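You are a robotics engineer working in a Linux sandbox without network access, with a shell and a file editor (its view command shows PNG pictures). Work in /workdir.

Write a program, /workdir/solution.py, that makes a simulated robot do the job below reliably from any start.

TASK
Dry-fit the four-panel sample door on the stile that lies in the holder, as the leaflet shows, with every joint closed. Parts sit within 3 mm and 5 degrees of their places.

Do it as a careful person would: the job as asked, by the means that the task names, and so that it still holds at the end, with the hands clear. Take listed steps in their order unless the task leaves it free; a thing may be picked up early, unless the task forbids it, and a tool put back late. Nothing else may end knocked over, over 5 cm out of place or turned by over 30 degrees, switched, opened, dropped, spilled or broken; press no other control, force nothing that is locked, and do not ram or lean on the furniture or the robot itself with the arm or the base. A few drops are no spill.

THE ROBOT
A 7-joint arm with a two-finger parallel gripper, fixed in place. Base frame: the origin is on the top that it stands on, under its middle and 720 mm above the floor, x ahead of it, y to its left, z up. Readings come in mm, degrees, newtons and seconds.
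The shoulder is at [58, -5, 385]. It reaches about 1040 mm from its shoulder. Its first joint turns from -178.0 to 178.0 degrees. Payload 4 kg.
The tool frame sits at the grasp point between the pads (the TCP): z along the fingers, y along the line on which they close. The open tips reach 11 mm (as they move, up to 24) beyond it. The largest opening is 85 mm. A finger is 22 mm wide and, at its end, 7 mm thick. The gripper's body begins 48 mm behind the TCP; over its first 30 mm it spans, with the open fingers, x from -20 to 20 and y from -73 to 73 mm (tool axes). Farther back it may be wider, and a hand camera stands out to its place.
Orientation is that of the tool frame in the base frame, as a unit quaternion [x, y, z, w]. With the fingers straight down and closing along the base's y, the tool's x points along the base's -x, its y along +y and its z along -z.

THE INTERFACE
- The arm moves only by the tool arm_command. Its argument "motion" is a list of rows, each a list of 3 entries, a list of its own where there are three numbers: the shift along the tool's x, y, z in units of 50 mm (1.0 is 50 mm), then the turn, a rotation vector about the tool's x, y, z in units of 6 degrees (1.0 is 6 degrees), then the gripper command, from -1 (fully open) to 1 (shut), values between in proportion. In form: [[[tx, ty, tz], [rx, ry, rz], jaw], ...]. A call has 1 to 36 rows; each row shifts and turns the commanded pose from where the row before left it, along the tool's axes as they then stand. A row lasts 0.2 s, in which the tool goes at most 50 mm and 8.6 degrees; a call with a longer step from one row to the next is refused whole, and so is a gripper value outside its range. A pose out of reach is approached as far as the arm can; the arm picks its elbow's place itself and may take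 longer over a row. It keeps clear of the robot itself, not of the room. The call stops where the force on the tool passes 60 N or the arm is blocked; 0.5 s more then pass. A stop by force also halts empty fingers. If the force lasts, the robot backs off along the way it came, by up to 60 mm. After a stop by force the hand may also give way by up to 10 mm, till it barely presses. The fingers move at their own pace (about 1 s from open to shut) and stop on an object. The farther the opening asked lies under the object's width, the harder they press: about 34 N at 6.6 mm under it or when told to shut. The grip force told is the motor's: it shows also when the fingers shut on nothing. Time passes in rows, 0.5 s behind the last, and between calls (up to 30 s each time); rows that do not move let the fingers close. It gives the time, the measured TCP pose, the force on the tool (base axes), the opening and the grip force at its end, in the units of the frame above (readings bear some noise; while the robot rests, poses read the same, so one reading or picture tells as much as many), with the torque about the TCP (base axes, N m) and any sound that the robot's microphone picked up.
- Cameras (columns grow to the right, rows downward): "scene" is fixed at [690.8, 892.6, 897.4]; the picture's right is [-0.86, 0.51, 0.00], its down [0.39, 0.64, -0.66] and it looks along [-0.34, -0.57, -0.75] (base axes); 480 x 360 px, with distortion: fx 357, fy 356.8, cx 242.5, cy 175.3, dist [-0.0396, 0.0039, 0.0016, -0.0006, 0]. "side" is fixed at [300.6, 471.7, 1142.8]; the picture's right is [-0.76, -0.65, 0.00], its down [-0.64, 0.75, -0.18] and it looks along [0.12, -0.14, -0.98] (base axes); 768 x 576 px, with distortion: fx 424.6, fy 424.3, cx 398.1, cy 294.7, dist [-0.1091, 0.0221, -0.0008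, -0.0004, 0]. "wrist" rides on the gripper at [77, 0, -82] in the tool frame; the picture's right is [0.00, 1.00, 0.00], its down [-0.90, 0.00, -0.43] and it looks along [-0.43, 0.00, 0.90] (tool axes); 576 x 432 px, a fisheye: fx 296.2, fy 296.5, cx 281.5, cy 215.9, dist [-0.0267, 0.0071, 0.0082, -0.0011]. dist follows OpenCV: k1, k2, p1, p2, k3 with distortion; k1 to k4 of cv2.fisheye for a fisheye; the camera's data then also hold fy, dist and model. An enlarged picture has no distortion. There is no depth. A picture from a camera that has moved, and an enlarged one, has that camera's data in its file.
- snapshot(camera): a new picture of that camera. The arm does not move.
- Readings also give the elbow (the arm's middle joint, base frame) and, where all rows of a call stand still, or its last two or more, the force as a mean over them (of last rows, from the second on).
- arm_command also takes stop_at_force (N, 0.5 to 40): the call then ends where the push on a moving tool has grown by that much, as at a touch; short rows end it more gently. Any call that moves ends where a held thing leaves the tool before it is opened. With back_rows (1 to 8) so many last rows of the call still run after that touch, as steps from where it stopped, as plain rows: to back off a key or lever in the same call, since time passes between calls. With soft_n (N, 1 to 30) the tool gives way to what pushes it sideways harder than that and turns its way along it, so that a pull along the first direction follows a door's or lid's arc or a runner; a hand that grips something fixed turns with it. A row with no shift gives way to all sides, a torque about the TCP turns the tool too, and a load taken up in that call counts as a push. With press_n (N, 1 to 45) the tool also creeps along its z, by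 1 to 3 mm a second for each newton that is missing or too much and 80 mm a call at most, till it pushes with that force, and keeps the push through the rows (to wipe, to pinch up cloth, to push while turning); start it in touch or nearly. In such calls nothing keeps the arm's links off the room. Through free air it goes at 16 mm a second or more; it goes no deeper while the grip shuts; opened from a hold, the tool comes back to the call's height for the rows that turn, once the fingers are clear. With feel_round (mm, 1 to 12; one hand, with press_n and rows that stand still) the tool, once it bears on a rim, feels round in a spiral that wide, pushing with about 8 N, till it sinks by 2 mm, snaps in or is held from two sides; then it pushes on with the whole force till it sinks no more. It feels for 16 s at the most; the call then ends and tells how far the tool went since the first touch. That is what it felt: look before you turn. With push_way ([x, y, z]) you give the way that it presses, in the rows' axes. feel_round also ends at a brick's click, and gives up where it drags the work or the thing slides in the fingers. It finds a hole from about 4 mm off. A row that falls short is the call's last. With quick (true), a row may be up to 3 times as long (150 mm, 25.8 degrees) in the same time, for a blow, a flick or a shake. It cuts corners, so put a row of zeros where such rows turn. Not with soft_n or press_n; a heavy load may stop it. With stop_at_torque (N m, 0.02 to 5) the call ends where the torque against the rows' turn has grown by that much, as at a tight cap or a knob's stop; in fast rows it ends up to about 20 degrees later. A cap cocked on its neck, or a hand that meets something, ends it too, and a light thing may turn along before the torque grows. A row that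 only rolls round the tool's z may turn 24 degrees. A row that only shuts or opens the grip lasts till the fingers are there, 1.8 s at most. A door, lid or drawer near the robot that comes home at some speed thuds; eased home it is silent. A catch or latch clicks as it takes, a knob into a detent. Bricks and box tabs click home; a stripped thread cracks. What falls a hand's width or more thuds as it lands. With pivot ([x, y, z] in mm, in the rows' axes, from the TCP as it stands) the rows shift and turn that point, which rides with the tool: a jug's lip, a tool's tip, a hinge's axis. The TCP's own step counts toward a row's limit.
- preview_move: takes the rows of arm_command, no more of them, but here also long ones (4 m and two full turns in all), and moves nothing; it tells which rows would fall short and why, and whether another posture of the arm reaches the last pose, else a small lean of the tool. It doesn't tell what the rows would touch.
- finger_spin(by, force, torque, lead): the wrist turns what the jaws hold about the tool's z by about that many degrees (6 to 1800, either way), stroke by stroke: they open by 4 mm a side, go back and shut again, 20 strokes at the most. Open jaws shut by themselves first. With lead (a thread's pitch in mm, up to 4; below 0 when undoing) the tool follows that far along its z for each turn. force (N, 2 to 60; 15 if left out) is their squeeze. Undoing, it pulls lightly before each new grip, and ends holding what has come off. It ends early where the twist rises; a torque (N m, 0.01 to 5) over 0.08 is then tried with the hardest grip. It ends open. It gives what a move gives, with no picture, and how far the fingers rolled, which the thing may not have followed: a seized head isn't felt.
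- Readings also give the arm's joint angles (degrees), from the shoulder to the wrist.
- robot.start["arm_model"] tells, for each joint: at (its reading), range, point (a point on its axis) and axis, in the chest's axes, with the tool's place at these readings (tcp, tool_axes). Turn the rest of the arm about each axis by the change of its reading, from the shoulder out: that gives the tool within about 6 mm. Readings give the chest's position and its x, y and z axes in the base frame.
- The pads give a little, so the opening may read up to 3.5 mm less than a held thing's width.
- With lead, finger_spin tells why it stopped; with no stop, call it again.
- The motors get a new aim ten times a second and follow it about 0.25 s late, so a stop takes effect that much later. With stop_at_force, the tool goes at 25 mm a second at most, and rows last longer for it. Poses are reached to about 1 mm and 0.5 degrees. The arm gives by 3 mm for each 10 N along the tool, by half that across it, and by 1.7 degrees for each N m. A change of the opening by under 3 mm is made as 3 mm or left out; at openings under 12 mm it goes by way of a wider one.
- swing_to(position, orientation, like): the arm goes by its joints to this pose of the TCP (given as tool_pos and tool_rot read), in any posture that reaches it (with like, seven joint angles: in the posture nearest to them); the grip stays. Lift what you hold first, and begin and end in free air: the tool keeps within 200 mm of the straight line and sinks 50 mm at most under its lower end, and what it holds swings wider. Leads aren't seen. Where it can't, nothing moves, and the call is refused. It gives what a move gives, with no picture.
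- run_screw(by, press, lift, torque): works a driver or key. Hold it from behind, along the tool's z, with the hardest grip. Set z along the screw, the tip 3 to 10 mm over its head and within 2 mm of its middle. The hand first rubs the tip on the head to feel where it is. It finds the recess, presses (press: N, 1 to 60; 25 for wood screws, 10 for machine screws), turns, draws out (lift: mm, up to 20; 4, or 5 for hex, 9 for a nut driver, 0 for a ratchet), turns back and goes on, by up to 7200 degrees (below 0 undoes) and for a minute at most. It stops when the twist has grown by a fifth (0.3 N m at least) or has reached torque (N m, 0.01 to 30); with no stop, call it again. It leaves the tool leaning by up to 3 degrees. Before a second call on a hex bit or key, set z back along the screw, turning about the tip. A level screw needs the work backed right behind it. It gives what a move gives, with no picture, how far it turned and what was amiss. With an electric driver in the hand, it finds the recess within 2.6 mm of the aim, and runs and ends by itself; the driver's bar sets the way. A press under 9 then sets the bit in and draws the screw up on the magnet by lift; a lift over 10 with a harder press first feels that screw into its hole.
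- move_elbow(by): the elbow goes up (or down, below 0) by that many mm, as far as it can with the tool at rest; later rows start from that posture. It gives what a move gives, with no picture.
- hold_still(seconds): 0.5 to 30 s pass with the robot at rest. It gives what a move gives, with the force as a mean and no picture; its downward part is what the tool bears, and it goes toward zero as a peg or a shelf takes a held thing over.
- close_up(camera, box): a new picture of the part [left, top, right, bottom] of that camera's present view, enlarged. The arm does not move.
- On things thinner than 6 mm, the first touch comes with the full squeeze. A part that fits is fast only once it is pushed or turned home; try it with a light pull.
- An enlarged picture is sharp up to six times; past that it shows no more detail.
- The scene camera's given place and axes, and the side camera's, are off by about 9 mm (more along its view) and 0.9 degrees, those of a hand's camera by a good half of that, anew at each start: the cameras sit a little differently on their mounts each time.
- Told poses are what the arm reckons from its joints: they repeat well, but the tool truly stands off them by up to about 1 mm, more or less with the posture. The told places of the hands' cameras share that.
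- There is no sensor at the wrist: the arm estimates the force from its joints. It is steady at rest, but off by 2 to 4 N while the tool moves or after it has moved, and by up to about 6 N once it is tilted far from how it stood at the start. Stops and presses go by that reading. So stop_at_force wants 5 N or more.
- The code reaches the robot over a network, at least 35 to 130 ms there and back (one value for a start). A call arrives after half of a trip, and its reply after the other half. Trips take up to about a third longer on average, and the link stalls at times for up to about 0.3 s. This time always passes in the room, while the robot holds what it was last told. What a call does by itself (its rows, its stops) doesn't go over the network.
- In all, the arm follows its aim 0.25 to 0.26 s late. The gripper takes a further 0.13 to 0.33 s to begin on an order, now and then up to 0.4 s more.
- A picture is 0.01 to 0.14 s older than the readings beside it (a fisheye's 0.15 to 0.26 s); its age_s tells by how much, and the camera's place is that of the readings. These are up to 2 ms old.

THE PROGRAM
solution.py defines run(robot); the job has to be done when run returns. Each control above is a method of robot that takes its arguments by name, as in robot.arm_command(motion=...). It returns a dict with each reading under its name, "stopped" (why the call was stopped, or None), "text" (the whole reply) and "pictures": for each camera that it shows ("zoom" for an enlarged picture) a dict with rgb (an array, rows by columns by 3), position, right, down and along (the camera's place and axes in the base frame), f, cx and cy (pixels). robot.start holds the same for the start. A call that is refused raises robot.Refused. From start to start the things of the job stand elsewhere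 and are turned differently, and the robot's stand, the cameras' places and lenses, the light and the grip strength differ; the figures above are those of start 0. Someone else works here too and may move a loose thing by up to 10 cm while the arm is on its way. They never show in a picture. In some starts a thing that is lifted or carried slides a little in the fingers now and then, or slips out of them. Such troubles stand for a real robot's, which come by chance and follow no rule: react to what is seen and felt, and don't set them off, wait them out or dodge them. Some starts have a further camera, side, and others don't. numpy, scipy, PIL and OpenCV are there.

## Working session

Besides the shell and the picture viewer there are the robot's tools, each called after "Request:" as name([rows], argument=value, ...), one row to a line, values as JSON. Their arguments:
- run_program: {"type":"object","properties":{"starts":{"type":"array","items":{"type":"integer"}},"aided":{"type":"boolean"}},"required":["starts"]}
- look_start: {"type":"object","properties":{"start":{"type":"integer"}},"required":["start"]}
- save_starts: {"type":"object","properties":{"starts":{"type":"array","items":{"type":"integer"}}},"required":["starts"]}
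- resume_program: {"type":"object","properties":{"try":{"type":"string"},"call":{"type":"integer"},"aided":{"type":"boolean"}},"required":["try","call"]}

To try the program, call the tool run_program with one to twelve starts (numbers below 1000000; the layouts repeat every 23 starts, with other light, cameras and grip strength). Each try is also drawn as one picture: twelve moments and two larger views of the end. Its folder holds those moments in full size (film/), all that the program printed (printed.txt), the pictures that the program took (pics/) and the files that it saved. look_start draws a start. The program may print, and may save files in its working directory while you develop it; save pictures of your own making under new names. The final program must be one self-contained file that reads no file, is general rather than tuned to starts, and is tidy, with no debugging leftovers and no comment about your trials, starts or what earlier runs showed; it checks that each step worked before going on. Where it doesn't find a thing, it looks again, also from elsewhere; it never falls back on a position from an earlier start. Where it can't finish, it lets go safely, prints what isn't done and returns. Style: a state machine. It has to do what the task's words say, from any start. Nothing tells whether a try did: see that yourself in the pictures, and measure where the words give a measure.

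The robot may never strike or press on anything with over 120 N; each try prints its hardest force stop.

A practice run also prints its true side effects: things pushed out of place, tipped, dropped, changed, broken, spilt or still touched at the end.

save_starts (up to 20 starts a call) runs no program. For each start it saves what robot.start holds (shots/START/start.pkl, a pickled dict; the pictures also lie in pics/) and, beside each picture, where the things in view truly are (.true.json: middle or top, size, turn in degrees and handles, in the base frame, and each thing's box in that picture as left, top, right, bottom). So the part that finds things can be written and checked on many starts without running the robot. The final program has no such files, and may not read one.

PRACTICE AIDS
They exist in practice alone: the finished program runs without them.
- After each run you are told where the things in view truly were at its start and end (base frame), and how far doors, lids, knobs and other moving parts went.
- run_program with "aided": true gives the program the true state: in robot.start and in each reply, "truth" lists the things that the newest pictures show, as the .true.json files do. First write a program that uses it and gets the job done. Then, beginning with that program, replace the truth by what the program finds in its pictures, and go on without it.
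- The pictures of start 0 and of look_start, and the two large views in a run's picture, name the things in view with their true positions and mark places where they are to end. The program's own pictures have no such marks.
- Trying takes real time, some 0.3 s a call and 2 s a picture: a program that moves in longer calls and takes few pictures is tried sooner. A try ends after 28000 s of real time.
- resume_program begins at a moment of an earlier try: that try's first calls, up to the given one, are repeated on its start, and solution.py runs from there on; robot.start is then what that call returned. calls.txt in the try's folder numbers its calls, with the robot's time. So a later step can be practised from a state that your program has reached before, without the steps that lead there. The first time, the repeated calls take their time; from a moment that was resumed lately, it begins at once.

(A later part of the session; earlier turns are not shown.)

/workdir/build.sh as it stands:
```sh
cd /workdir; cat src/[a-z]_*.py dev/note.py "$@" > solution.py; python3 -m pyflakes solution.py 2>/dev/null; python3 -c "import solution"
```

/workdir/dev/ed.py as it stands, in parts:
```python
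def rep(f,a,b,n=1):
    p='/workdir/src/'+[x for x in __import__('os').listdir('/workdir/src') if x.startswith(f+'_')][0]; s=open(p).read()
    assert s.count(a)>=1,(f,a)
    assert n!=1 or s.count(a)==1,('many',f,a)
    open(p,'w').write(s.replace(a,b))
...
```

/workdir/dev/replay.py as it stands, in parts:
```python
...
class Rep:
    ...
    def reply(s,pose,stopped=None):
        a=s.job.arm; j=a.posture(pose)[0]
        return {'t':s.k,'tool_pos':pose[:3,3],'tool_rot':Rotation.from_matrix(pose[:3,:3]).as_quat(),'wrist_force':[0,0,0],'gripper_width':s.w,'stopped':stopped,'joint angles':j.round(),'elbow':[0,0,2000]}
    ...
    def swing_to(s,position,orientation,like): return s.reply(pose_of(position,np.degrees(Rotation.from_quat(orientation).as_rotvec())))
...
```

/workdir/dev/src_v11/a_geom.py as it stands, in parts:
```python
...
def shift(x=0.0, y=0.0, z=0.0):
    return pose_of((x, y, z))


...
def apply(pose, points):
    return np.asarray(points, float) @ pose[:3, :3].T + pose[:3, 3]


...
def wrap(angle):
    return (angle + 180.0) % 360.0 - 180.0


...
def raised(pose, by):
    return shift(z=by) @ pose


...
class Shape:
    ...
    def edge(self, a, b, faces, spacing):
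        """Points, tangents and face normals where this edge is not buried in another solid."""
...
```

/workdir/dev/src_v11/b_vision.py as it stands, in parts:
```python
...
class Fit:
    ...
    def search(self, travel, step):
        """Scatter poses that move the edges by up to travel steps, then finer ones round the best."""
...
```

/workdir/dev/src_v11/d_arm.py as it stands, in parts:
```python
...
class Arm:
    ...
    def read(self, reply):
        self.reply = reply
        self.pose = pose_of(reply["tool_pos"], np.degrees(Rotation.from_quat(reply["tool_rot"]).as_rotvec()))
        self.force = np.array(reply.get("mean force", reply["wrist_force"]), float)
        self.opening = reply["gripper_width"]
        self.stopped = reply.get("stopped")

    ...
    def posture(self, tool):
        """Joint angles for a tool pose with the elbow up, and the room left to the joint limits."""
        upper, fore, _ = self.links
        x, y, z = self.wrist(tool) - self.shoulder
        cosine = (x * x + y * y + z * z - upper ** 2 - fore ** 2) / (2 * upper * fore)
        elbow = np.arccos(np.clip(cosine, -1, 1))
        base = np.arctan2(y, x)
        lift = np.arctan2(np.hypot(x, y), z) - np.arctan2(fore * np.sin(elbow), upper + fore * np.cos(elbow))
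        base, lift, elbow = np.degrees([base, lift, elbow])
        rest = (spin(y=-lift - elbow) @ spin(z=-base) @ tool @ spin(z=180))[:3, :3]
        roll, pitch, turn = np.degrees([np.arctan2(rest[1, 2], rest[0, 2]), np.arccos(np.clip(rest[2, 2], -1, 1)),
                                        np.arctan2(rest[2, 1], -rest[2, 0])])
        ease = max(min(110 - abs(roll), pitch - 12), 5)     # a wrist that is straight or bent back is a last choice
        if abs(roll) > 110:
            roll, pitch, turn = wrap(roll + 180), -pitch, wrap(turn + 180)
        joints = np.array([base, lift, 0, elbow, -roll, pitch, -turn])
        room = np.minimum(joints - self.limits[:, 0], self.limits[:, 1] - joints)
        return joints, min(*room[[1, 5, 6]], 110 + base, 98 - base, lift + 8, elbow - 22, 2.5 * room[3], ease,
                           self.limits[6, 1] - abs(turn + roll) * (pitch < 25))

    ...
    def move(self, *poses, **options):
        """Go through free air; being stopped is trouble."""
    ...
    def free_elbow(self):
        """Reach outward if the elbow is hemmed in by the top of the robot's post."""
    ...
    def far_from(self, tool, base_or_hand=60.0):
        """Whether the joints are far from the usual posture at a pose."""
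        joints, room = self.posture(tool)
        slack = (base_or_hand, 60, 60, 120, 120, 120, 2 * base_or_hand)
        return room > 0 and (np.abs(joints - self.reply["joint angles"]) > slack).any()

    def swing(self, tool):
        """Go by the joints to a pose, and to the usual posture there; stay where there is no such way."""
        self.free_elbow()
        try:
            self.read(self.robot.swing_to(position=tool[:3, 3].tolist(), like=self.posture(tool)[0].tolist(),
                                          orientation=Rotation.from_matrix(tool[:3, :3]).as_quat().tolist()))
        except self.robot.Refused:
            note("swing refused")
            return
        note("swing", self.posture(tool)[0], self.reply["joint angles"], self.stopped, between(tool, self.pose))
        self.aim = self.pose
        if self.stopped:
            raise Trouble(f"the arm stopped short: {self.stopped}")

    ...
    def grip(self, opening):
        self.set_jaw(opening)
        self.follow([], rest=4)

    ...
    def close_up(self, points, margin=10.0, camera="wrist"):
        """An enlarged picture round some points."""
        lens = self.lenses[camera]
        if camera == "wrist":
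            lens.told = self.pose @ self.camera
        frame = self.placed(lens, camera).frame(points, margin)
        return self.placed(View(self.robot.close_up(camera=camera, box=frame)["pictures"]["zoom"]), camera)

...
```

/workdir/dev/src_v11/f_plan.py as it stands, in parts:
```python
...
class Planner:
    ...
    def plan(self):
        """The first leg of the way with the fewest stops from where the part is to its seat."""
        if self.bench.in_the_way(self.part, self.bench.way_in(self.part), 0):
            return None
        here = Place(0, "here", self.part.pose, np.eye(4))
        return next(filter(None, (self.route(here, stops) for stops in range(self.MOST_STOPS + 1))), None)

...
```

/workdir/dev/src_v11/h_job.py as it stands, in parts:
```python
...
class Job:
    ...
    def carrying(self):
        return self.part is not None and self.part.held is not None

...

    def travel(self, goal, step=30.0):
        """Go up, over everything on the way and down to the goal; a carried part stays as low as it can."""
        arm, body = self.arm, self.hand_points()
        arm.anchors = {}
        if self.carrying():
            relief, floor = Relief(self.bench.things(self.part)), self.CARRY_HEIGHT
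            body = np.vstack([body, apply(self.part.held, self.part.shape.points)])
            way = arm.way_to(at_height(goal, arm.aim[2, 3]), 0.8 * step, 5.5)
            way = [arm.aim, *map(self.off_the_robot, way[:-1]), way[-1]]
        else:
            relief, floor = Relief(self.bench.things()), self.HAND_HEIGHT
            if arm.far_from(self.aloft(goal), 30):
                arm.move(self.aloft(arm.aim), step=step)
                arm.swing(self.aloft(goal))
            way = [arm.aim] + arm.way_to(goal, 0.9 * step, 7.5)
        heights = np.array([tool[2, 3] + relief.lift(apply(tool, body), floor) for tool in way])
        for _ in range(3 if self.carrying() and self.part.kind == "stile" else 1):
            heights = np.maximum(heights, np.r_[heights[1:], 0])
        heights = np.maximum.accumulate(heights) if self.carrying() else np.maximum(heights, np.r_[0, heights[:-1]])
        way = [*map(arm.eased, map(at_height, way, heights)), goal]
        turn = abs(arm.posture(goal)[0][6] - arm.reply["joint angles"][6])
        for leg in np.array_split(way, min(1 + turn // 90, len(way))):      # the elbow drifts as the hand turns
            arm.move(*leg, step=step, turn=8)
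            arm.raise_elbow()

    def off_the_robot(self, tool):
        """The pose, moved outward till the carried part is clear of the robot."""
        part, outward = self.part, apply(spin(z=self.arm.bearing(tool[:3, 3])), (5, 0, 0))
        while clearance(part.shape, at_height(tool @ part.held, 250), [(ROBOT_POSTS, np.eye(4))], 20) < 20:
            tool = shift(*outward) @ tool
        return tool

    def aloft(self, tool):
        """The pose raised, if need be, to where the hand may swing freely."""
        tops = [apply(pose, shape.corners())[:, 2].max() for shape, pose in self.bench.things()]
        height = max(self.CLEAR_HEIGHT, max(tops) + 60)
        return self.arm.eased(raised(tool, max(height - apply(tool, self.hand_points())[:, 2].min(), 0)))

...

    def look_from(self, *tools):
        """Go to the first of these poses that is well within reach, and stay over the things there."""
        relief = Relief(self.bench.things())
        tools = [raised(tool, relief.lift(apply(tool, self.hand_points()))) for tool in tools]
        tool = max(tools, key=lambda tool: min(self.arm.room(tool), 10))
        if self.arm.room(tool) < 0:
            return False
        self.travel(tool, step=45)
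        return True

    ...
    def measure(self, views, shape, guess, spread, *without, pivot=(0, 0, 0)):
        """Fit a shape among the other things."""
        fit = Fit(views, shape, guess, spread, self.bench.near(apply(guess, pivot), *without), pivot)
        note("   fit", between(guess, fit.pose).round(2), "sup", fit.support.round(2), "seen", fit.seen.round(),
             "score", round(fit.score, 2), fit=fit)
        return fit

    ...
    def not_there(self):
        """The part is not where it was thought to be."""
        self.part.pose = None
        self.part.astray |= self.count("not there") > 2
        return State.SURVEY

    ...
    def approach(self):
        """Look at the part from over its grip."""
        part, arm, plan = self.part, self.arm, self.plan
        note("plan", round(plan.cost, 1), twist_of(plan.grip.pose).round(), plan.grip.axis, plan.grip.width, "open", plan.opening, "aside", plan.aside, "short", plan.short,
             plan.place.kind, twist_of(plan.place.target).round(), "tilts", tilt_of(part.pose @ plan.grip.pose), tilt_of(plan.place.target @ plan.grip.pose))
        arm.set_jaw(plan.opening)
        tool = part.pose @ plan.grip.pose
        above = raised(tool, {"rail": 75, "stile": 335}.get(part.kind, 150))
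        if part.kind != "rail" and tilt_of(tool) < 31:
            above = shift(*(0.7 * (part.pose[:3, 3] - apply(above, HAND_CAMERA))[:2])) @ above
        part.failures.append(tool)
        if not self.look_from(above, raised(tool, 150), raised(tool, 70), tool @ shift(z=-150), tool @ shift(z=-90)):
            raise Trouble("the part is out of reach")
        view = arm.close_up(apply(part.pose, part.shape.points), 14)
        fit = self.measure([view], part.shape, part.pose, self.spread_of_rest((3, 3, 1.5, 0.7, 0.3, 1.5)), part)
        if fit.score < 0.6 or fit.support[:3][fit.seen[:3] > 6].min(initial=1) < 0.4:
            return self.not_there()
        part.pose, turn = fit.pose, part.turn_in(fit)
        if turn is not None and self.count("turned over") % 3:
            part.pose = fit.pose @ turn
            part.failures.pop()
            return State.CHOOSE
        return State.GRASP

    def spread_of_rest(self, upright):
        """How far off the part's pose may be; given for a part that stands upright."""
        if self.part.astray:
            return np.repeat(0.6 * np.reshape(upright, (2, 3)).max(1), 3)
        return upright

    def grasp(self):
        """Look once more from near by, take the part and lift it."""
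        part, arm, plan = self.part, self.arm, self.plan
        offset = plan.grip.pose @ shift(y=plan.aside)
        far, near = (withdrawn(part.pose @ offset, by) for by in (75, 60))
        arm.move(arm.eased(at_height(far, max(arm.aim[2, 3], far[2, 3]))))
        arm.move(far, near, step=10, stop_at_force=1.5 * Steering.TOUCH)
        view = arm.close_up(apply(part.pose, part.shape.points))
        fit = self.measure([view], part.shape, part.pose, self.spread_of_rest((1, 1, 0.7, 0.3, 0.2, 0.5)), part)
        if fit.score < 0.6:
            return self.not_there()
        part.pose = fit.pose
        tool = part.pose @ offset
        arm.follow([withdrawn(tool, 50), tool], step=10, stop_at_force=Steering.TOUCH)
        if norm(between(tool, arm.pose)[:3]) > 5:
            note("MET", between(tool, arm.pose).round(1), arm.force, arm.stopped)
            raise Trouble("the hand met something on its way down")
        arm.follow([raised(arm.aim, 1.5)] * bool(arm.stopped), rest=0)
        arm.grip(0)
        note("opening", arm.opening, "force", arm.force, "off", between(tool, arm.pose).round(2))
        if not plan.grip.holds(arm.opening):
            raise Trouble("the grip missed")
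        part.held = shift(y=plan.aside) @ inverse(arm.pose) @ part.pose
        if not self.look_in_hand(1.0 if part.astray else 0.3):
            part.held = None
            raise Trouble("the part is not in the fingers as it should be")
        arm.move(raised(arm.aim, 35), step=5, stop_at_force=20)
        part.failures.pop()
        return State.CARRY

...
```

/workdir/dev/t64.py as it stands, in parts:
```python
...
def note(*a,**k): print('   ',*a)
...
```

```bash
cd /workdir && grep -n "TROUBLE" -B22 -A30 runs/056_start134/log.txt | cut -c1-230
```

```text
360-   fit [-0.24  0.54 -0.36  0.02 -0.    0.02] sup [0.99 0.98 1.   0.98 0.99 0.97] seen [13. 78. 10. 56. 10. 41.] score 0.98 #97
361-   fit [ 1.08  0.34 -0.31  0.18 -0.07  0.06] sup [0.95 0.95 0.94 0.92 0.93 0.96] seen [342. 439. 146. 218. 206. 179.] score 0.95 #98
362-   fit [ 0.25  0.22  0.17  0.63 -0.22 -0.06] sup [0.9  0.98 0.99 1.   0.99 0.94] seen [ 33. 168. 181. 155.  61.  56.] score 0.98 #99
363-in door 0.98
364-gap [-0.   0.4] 
365-== CHOOSE short muntin (step 4) 607.7 [23.7, 18.9, -4.2, 104.9, -8.1, 74.3, 155.7]
366-== APPROACH long muntin (step 4) 607.7 [23.7, 18.9, -4.2, 104.9, -8.1, 74.3, 155.7]
367-plan 2.7 [ 29.   0.  17. 179.   0. -19.] 1 26.0 open 42.0 aside 0 short 0 seat [265. 354. 121.  -0.   0.  90.] tilts 12.007392623272555 12.023120853862862
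368-swing [28.61 18.72  0.   96.06  9.97 72.82 49.98] [27.7, 18.7, -0.8, 96.1, 10.1, 72.7, 50.2] None [-0.   -0.2   0.24  0.05  0.19 -0.09]
369-   fit [-0.89 -0.44 -0.56 -0.    0.05  0.2 ] sup [0.99 1.   0.99 1.   0.99 0.99] seen [ 16. 125.  19. 116.  11.  60.] score 1.0 #100
370-== GRASP long muntin (step 4) 618.4 [28.4, 33.5, -0.1, 109.6, 13.9, 45.2, 43.2]
371-   fit [ 1.5   2.32  0.35 -0.04 -0.02  0.38] sup [0.02 0.81 0.17 0.85 0.07 0.66] seen [ 19. 170.  24. 139.  19.  66.] score 0.68 #101
372-opening 25.9 force [0.32 0.77 0.76] off [-0.45  0.07  0.2  -0.11 -0.17  0.01]
373-   fit [ 2.36  0.6  -0.19  0.1  -0.23  0.42] sup [0.01 0.52 0.22 0.62 0.14 0.51] seen [ 18. 105.  23.  69.  12.  58.] score 0.34 #102
374-   fit [ 0.04  0.49  2.8  -0.35  0.14  0.04] sup [0.   0.29 0.06 0.35 0.04 0.27] seen [ 18. 110.  31.  75.  16.  59.] score 0.2 #103
375-   fit [ 0.58  0.77  1.68 -0.63  1.02  0.01] sup [0.01 0.53 0.14 0.59 0.09 0.51] seen [ 19. 103.  25.  63.  15.  60.] score 0.34 #104
376-   fit [ 1.17  1.18  4.99 -0.04 -1.08 -0.41] sup [0.01 0.39 0.21 0.41 0.11 0.4 ] seen [ 18. 110.  21.  77.   9.  53.] score 0.31 #105
377-   fit [-0.77  0.43 -1.82 -0.55  0.73  0.24] sup [0.05 0.4  0.1  0.43 0.1  0.4 ] seen [20. 90. 22. 48. 15. 57.] score 0.27 #106
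378-   fit [ 0.01  0.73  1.57 -0.44  0.1  -0.16] sup [0.   0.27 0.09 0.3  0.02 0.27] seen [ 18. 102.  37.  78.   9.  46.] score 0.22 #107
379-   fit [ 0.65 -6.44 -0.21  0.13  0.4   0.54] sup [0.05 0.3  0.06 0.31 0.03 0.22] seen [ 15. 130.  25. 102.  17.  61.] score 0.26 #108
380-   fit [-0.63  0.43  1.06 -0.17  1.13  0.34] sup [0.04 0.29 0.12 0.27 0.13 0.29] seen [19. 67. 21. 31. 17. 48.] score 0.26 #109
381-   fit [-0.04  0.17 -0.19 -0.13 -0.06  0.39] sup [0.   0.22 0.1  0.26 0.01 0.17] seen [ 13. 101.  45.  83.  14.  40.] score 0.2 #110
382:TROUBLE Trouble('the part is not in the fingers as it should be')
383-== RECOVER long muntin (step 4) 630.1 [38.0, 55.7, 1.5, 100.5, 13.7, 33.1, 33.6]
384-== SURVEY long muntin (step 4) 639.8 [34.6, 25.6, -3.8, 85.4, 10.3, 78.1, 41.6]
385-swing [   1.8     2.37    0.    114.1    25.53   77.96 -124.73] [7.2, 2.3, 6.0, 114.1, 25.3, 77.8, -123.9] None [-0.12 -0.34 -0.14 -0.04 -0.09 -0.26]
386-swing [ -4.35   1.93   0.   114.56 -25.45  78.06 124.99] [-2.6, 2.0, 1.9, 114.4, -25.3, 78.4, 125.1] None [ 0.43 -0.03 -0.19  0.31  0.   -0.04]
387-swing [ 47.63   2.51   0.   102.19  -0.    73.3    0.12] [40.2, 2.9, -7.6, 101.8, 0.6, 73.5, -0.1] None [ 0.23  0.27  0.33 -0.17 -0.2  -0.16]
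388-survey #111
389-place [(0.99, array([0.99, 0.96]), 818), (0.99, array([0.99, 0.96]), 818), (0.99, array([0.99, 0.96]), 818), (0.99, array([0.99, 0.96]), 818)]
390-place [(0.86, array([0.94, 0.85]), 3805), (0.86, array([0.93, 0.86]), 3795), (0.86, array([0.94, 0.85]), 3793), (0.86, array([0.94, 0.85]), 3796)]
391-slots [[0.79, 0.54, 0.42, 0.43], [0.41, 0.87, 0.45, 0.38]]
392-place [(0.95, array([0.96, 0.96]), 1583), (0.94, array([0.97, 0.95]), 1574)]
393-place [(0.55, array([0.27, 0.57]), 1111), (0.97, array([0.88, 0.97]), 1357), (0.97, array([0.88, 0.97]), 1357)]
394-[('long muntin (step 4)', [434.3, 278.0, 15.2, 0.3, 0.2, 83.1]), ('short panel (step 5)', [335.2, 639.5, 45.2, -0.1, 0.1, 90.4]), ('long panel (step 5)', [274.7, 638.9, 45.9, -0.5, -0.5, 90.6]), ('top stile (step 6)', [374.3, 
395-== CHOOSE long muntin (step 4) 682.4 [66.4, 46.4, -8.9, 38.0, 6.9, 84.0, -2.8]
396-== APPROACH long muntin (step 4) 682.4 [66.4, 46.4, -8.9, 38.0, 6.9, 84.0, -2.8]
397-plan 2.7 [ 29.   0.  17. 179.   0. -19.] 1 26.0 open 42.0 aside 0 short 0 seat [265. 354. 121.  -0.   0.  90.] tilts 11.988524881661917 12.023120853862862
398-   fit [-1.27 -0.66 -1.21 -0.02  0.05  0.09] sup [0.99 1.   0.99 1.   0.99 1.  ] seen [ 16. 127.  19. 118.  11.  62.] score 1.0 #112
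399-== GRASP long muntin (step 4) 694.1 [32.8, 38.6, -6.4, 99.2, 15.2, 52.1, 34.5]
400-   fit [ 0.17 -0.05  0.81 -0.16  0.21 -0.01] sup [0.99 0.99 1.   1.   1.   0.97] seen [ 19. 153.  23. 120.  19.  63.] score 0.99 #113
401-opening 25.9 force [0.21 0.05 1.43] off [ 0.37  0.3  -0.46 -0.06  0.28  0.28]
402-   fit [-0.06  0.33 -0.36 -0.08  0.01  0.18] sup [0.9  0.98 0.94 0.99 0.91 0.96] seen [ 18. 107.  23.  70.  12.  59.] score 0.98 #114
403-   in hand [-0.61  0.53 -0.59  0.03  0.29  0.44]
404-== CARRY long muntin (step 4) 708.3 [41.0, 55.9, -4.4, 87.6, 15.3, 47.2, 27.7]
405-== ALIGN long muntin (step 4) 712.3 [57.6, 32.8, -11.7, 89.6, 11.3, 69.3, 16.3]
406-   fit [-0.03  0.08 -0.13  0.19 -0.01 -0.06] sup [0.9  0.98 0.94 1.   0.91 0.97] seen [ 18. 107.  23.  71.  12.  59.] score 0.98 #115
407-   in hand [-0.64  0.61 -0.72  0.23  0.29  0.37]
408-   fit [-0.29  0.62 -0.59  0.01  0.   -0.04] sup [0.69 0.72 0.75 0.72 0.71 0.7 ] seen [17. 46. 16. 38. 15. 42.] score 0.72 #116
409-   fit [ 0.45  1.01 -0.67  0.26 -0.04 -0.  ] sup [0.97 0.97 0.95 0.96 0.97 0.96] seen [251. 293. 110. 161.  71.  86.] score 0.97 #117
410-   fit [ 0.27 -0.45  0.62  0.01 -0.    0.05] sup [0.89 0.97 0.94 0.99 0.91 0.95] seen [ 18. 106.  23.  70.  12.  58.] score 0.97 #118
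411-   fit [ 0.15  0.05  0.09  0.23 -0.22 -0.  ] sup [0.9  0.98 0.95 0.99 0.92 0.96] seen [ 22. 111.  51.  75.  21.  61.] score 0.98 #119
412-   in hand [-0.21  0.21 -0.02  0.47  0.07  0.42]
```

```bash
cd /workdir && cat > dev/t81.py <<'E'
import re,glob,numpy as np
rows=[]
for f in sorted(glob.glob('runs/0[3-9]*/log.txt')):
    L=open(f).read().split('\n')
    for i,l in enumerate(L):
        if l.startswith('== GRASP'):
            m=re.search(r'sup \[(.*?)\] seen \[(.*?)\] score ([\d.]+)',L[i+1])
            if not m: continue
            sup=np.array(m[1].split(),float); seen=np.array(m[2].split(),float)
            nxt=next((x for x in L[i+1:] if x.startswith('==')),'')
            rows.append((sup[:3][seen[:3]>6].min(initial=1),float(m[3]),f[5:-8],l[9:32],nxt[:12],sup[:3],seen[:3]))
print(len(rows))
for r in sorted(rows,key=lambda r:r[0])[:30]: print(*r)
E
python3 dev/t81.py
```

```text
732
0.0 0.14 034_start29 short muntin (step 4) 5 == SURVEY sh [0.   0.16 0.02] [ 27. 145.  17.]
0.0 0.2 038_start5 short muntin (step 4) 5 == SURVEY sh [0.   0.23 0.03] [ 27. 146.  16.]
0.01 0.28 036_start0 short muntin (step 4) 4 == SURVEY sh [0.01 0.35 0.08] [ 28. 166.  18.]
0.01 0.54 036_start6 long muntin (step 4) 54 == SURVEY lo [0.01 0.68 0.11] [ 20. 162.  25.]
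0.02 0.29 043_start91 long muntin (step 4) 54 == SURVEY lo [0.02 0.34 0.15] [ 19. 169.  24.]
0.02 0.68 056_start134 long muntin (step 4) 61 == RECOVER l [0.02 0.81 0.17] [ 19. 170.  24.]
0.3 0.53 032_start33 top stile (step 6) 2674 == SURVEY to [0.3  0.65 0.53] [20. 54. 83.]
0.52 0.47 032_start25 short panel (step 5) 23 == SURVEY sh [0.07 0.52 0.1 ] [  5. 184.   5.]
0.58 0.58 032_start25 long panel (step 5) 177 == SURVEY lo [0.35 0.58 0.25] [  4. 171.   5.]
0.6 0.97 034_start23 top stile (step 6) 1289 == CARRY top [0.6 0.7 1. ] [ 20.  26. 180.]
0.62 0.66 033_start26 short panel (step 5) 14 == CARRY sho [0.7  0.62 0.23] [  6. 193.   3.]
0.64 0.98 033_start26 top stile (step 6) 1540 == CARRY top [0.64 1.   0.8 ] [ 11. 102.  21.]
0.64 0.78 036_start4 narrow rail (step 2) 10 == CARRY nar [0.84 0.64 0.65] [102.  49.  31.]
0.67 0.71 035_start24 short panel (step 5) 11 == CARRY sho [0.95 0.67 0.86] [  6. 194.   3.]
0.69 0.73 032_start25 long panel (step 5) 224 == CARRY lon [1.   0.69 0.93] [  3. 245.   9.]
0.7 0.88 033_start34 lock rail (step 2) 271. == CARRY loc [0.93 0.7  0.73] [68. 59. 36.]
0.7 0.9 036_start5 short panel (step 5) 10 == CARRY sho [0.7  0.92 0.95] [ 37.  71. 115.]
0.72 0.92 031_start30 narrow rail (step 2) 27 == CARRY nar [0.97 0.75 0.72] [109.  49.  34.]
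0.72 0.75 032_start25 long panel (step 3) 880 == RECOVER l [0.93 0.72 0.9 ] [  3. 240.   4.]
0.73 0.99 041_start22 top stile (step 6) 1262 == CARRY top [0.73 1.   0.86] [11. 93. 22.]
0.74 0.78 032_start25 short panel (step 5) 26 == CARRY sho [0.98 0.74 0.77] [  4. 189.   6.]
0.74 0.77 054_start116 long panel (step 3) 491 == CARRY lon [1.   0.74 0.91] [  4. 218.  18.]
0.75 0.88 031_start29 long panel (step 5) 170 == CARRY lon [0.75 0.86 0.91] [ 40.  82. 138.]
0.76 0.88 032_start33 short muntin (step 4) 1 == CARRY sho [0.77 0.76 0.89] [36. 46. 69.]
0.76 0.84 037_start4 narrow rail (step 2) 10 == CARRY nar [0.82 0.85 0.76] [102.  49.  32.]
0.76 0.79 046_start116 long panel (step 3) 370 == CARRY lon [1.   0.76 0.92] [  4. 218.  17.]
0.77 0.8 032_start25 long panel (step 3) 937 == CARRY lon [0.95 0.77 0.91] [  5. 232.   9.]
0.77 0.88 043_start22 lock rail (step 2) 171. == CARRY loc [0.93 0.77 0.89] [111.  74.  45.]
0.78 0.8 030_start30 long panel (step 5) 232 == CARRY lon [1.   0.78 0.95] [  3. 252.  10.]
0.78 0.85 033_start26 narrow rail (step 2) 11 == CARRY nar [0.89 0.78 0.93] [99. 49. 31.]
```

```bash
cd /workdir && cat dev/ed.py && python3 - <<'E'
exec(open('dev/ed.py').read())
rep('h','''        view = arm.close_up(apply(part.pose, part.shape.points), 14)
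        fit = self.measure([view], part.shape, part.pose, self.spread_of_rest((3, 3, 1.5, 0.7, 0.3, 1.5)), part)
        if fit.score < 0.6 or fit.support[:3][fit.seen[:3] > 6].min(initial=1) < 0.4:
            return self.not_there()
''','''        fit = self.look_at_rest((3, 3, 1.5, 0.7, 0.3, 1.5), margin=14)
        if fit is None:
            return self.not_there()
''')
rep('h','''    def spread_of_rest(self, upright):
        """How far off the part's pose may be; given for a part that stands upright."""
        if self.part.astray:
            return np.repeat(0.6 * np.reshape(upright, (2, 3)).max(1), 3)
        return upright
''','''    def look_at_rest(self, spread, margin=10):
        """The fit of the part, if all its edges show where it is taken to be; the spread is an upright part's."""
        part = self.part
        if part.astray:
            spread = np.repeat(0.6 * np.reshape(spread, (2, 3)).max(1), 3)
        view = self.arm.close_up(apply(part.pose, part.shape.points), margin)
        fit = self.measure([view], part.shape, part.pose, spread, part)
        return fit if fit.score > 0.6 and fit.support[:3][fit.seen[:3] > 6].min(initial=1) > 0.4 else None
''')
rep('h','''        view = arm.close_up(apply(part.pose, part.shape.points))
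        fit = self.measure([view], part.shape, part.pose, self.spread_of_rest((1, 1, 0.7, 0.3, 0.2, 0.5)), part)
        if fit.score < 0.6:
            return self.not_there()
''','''        fit = self.look_at_rest((1, 1, 0.7, 0.3, 0.2, 0.5))
        if fit is None:
            return self.not_there()
''')
# elbow
rep('d','''        if abs(roll) > 110:
            roll, pitch, turn = wrap(roll + 180), -pitch, wrap(turn + 180)
''','''        ease = min(ease, max(82 - base, lift - 17, 5))      # and so is an elbow beside the top of the robot's post
        if abs(roll) > 110:
            roll, pitch, turn = wrap(roll + 180), -pitch, wrap(turn + 180)
''')
rep('d','''    def swing(self, tool):
        """Go by the joints to a pose, and to the usual posture there; stay where there is no such way."""
        self.free_elbow()
        try:
            self.read(self.robot.swing_to(position=tool[:3, 3].tolist(), like=self.posture(tool)[0].tolist(),
''','''    def swing(self, tool, swivel=0.0):
        """Go by the joints to a pose, with the elbow up or swivelled to the left; stay where there is no such way."""
        self.free_elbow()
        like = self.posture(tool)[0] + swivel * np.array([0.5, 0, 1, 0, -0.7, 0, 0.3])
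        try:
            self.read(self.robot.swing_to(position=tool[:3, 3].tolist(), like=like.tolist(),
''')
rep('d','''note("swing", self.posture(tool)[0],''','''note("swing", like,''')
rep('h','''    def travel(self, goal, step=30.0):''','''    def travel(self, goal, step=30.0, swivel=0.0):''')
rep('h','''            way = [arm.aim, *map(self.off_the_robot, way[:-1]), way[-1]]
''','''            if self.part.kind == "rail" and self.plan.place.kind == "seat":
                way = self.off_the_edge(way)
            way = [arm.aim, *map(self.off_the_robot, way[:-1]), way[-1]]
''')
rep('h','''            if arm.far_from(self.aloft(goal), 30):
                arm.move(self.aloft(arm.aim), step=step)
                arm.swing(self.aloft(goal))
''','''            if swivel or arm.far_from(self.aloft(goal), 30):
                arm.move(self.aloft(arm.aim), step=step)
                arm.swing(self.aloft(goal), swivel)
''')
rep('h','''    def off_the_robot(self, tool):''','''    def off_the_edge(self, way):
        """The way, bent so that it is soon in line with the door: a tall part is not carried along the bench's edge."""
        across = self.bench.door[:3, 1]
        offset = across * (across @ (way[-1] - self.arm.aim)[:3, 3])
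        return [shift(*(offset * (left - left ** 4))) @ tool
                for left, tool in zip(np.linspace(1, 0, len(way) + 1)[1:], way)]

    def off_the_robot(self, tool):''')
rep('h','''    def look_from(self, *tools):''','''    def look_from(self, *tools, swivel=0.0):''')
rep('h','''        self.travel(tool, step=45)''','''        self.travel(tool, 45, swivel)''')
rep('h','''        if not self.look_from(above, raised(tool, 150), raised(tool, 70), tool @ shift(z=-150), tool @ shift(z=-90)):
''','''        roll = arm.posture(plan.place.target @ plan.grip.pose)[0][6] - arm.posture(tool)[0][6]
        if not self.look_from(above, raised(tool, 150), raised(tool, 70), tool @ shift(z=-150), tool @ shift(z=-90),
                              swivel=-18 * (roll < -120)):      # that roll will draw the elbow toward the robot's post
''')
rep('h','''            arm.move(*leg, step=step, turn=8)
''','''            arm.move(*leg, step=step, turn=8)
            note("leg", self.carrying(), arm.reply["joint angles"], arm.reply["elbow"])
''')
E
sh build.sh
```

```text
def rep(f,a,b,n=1):
    p='/workdir/src/'+[x for x in __import__('os').listdir('/workdir/src') if x.startswith(f+'_')][0]; s=open(p).read()
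    assert s.count(a)>=1,(f,a)
    assert n!=1 or s.count(a)==1,('many',f,a)
    open(p,'w').write(s.replace(a,b))
def cut(f,a,b,new):
    p='/workdir/src/'+[x for x in __import__('os').listdir('/workdir/src') if x.startswith(f+'_')][0]; s=open(p).read()
    i=s.index(a); j=s.index(b,i) if b else len(s)
    open(p,'w').write(s[:i]+new+s[j:])
```

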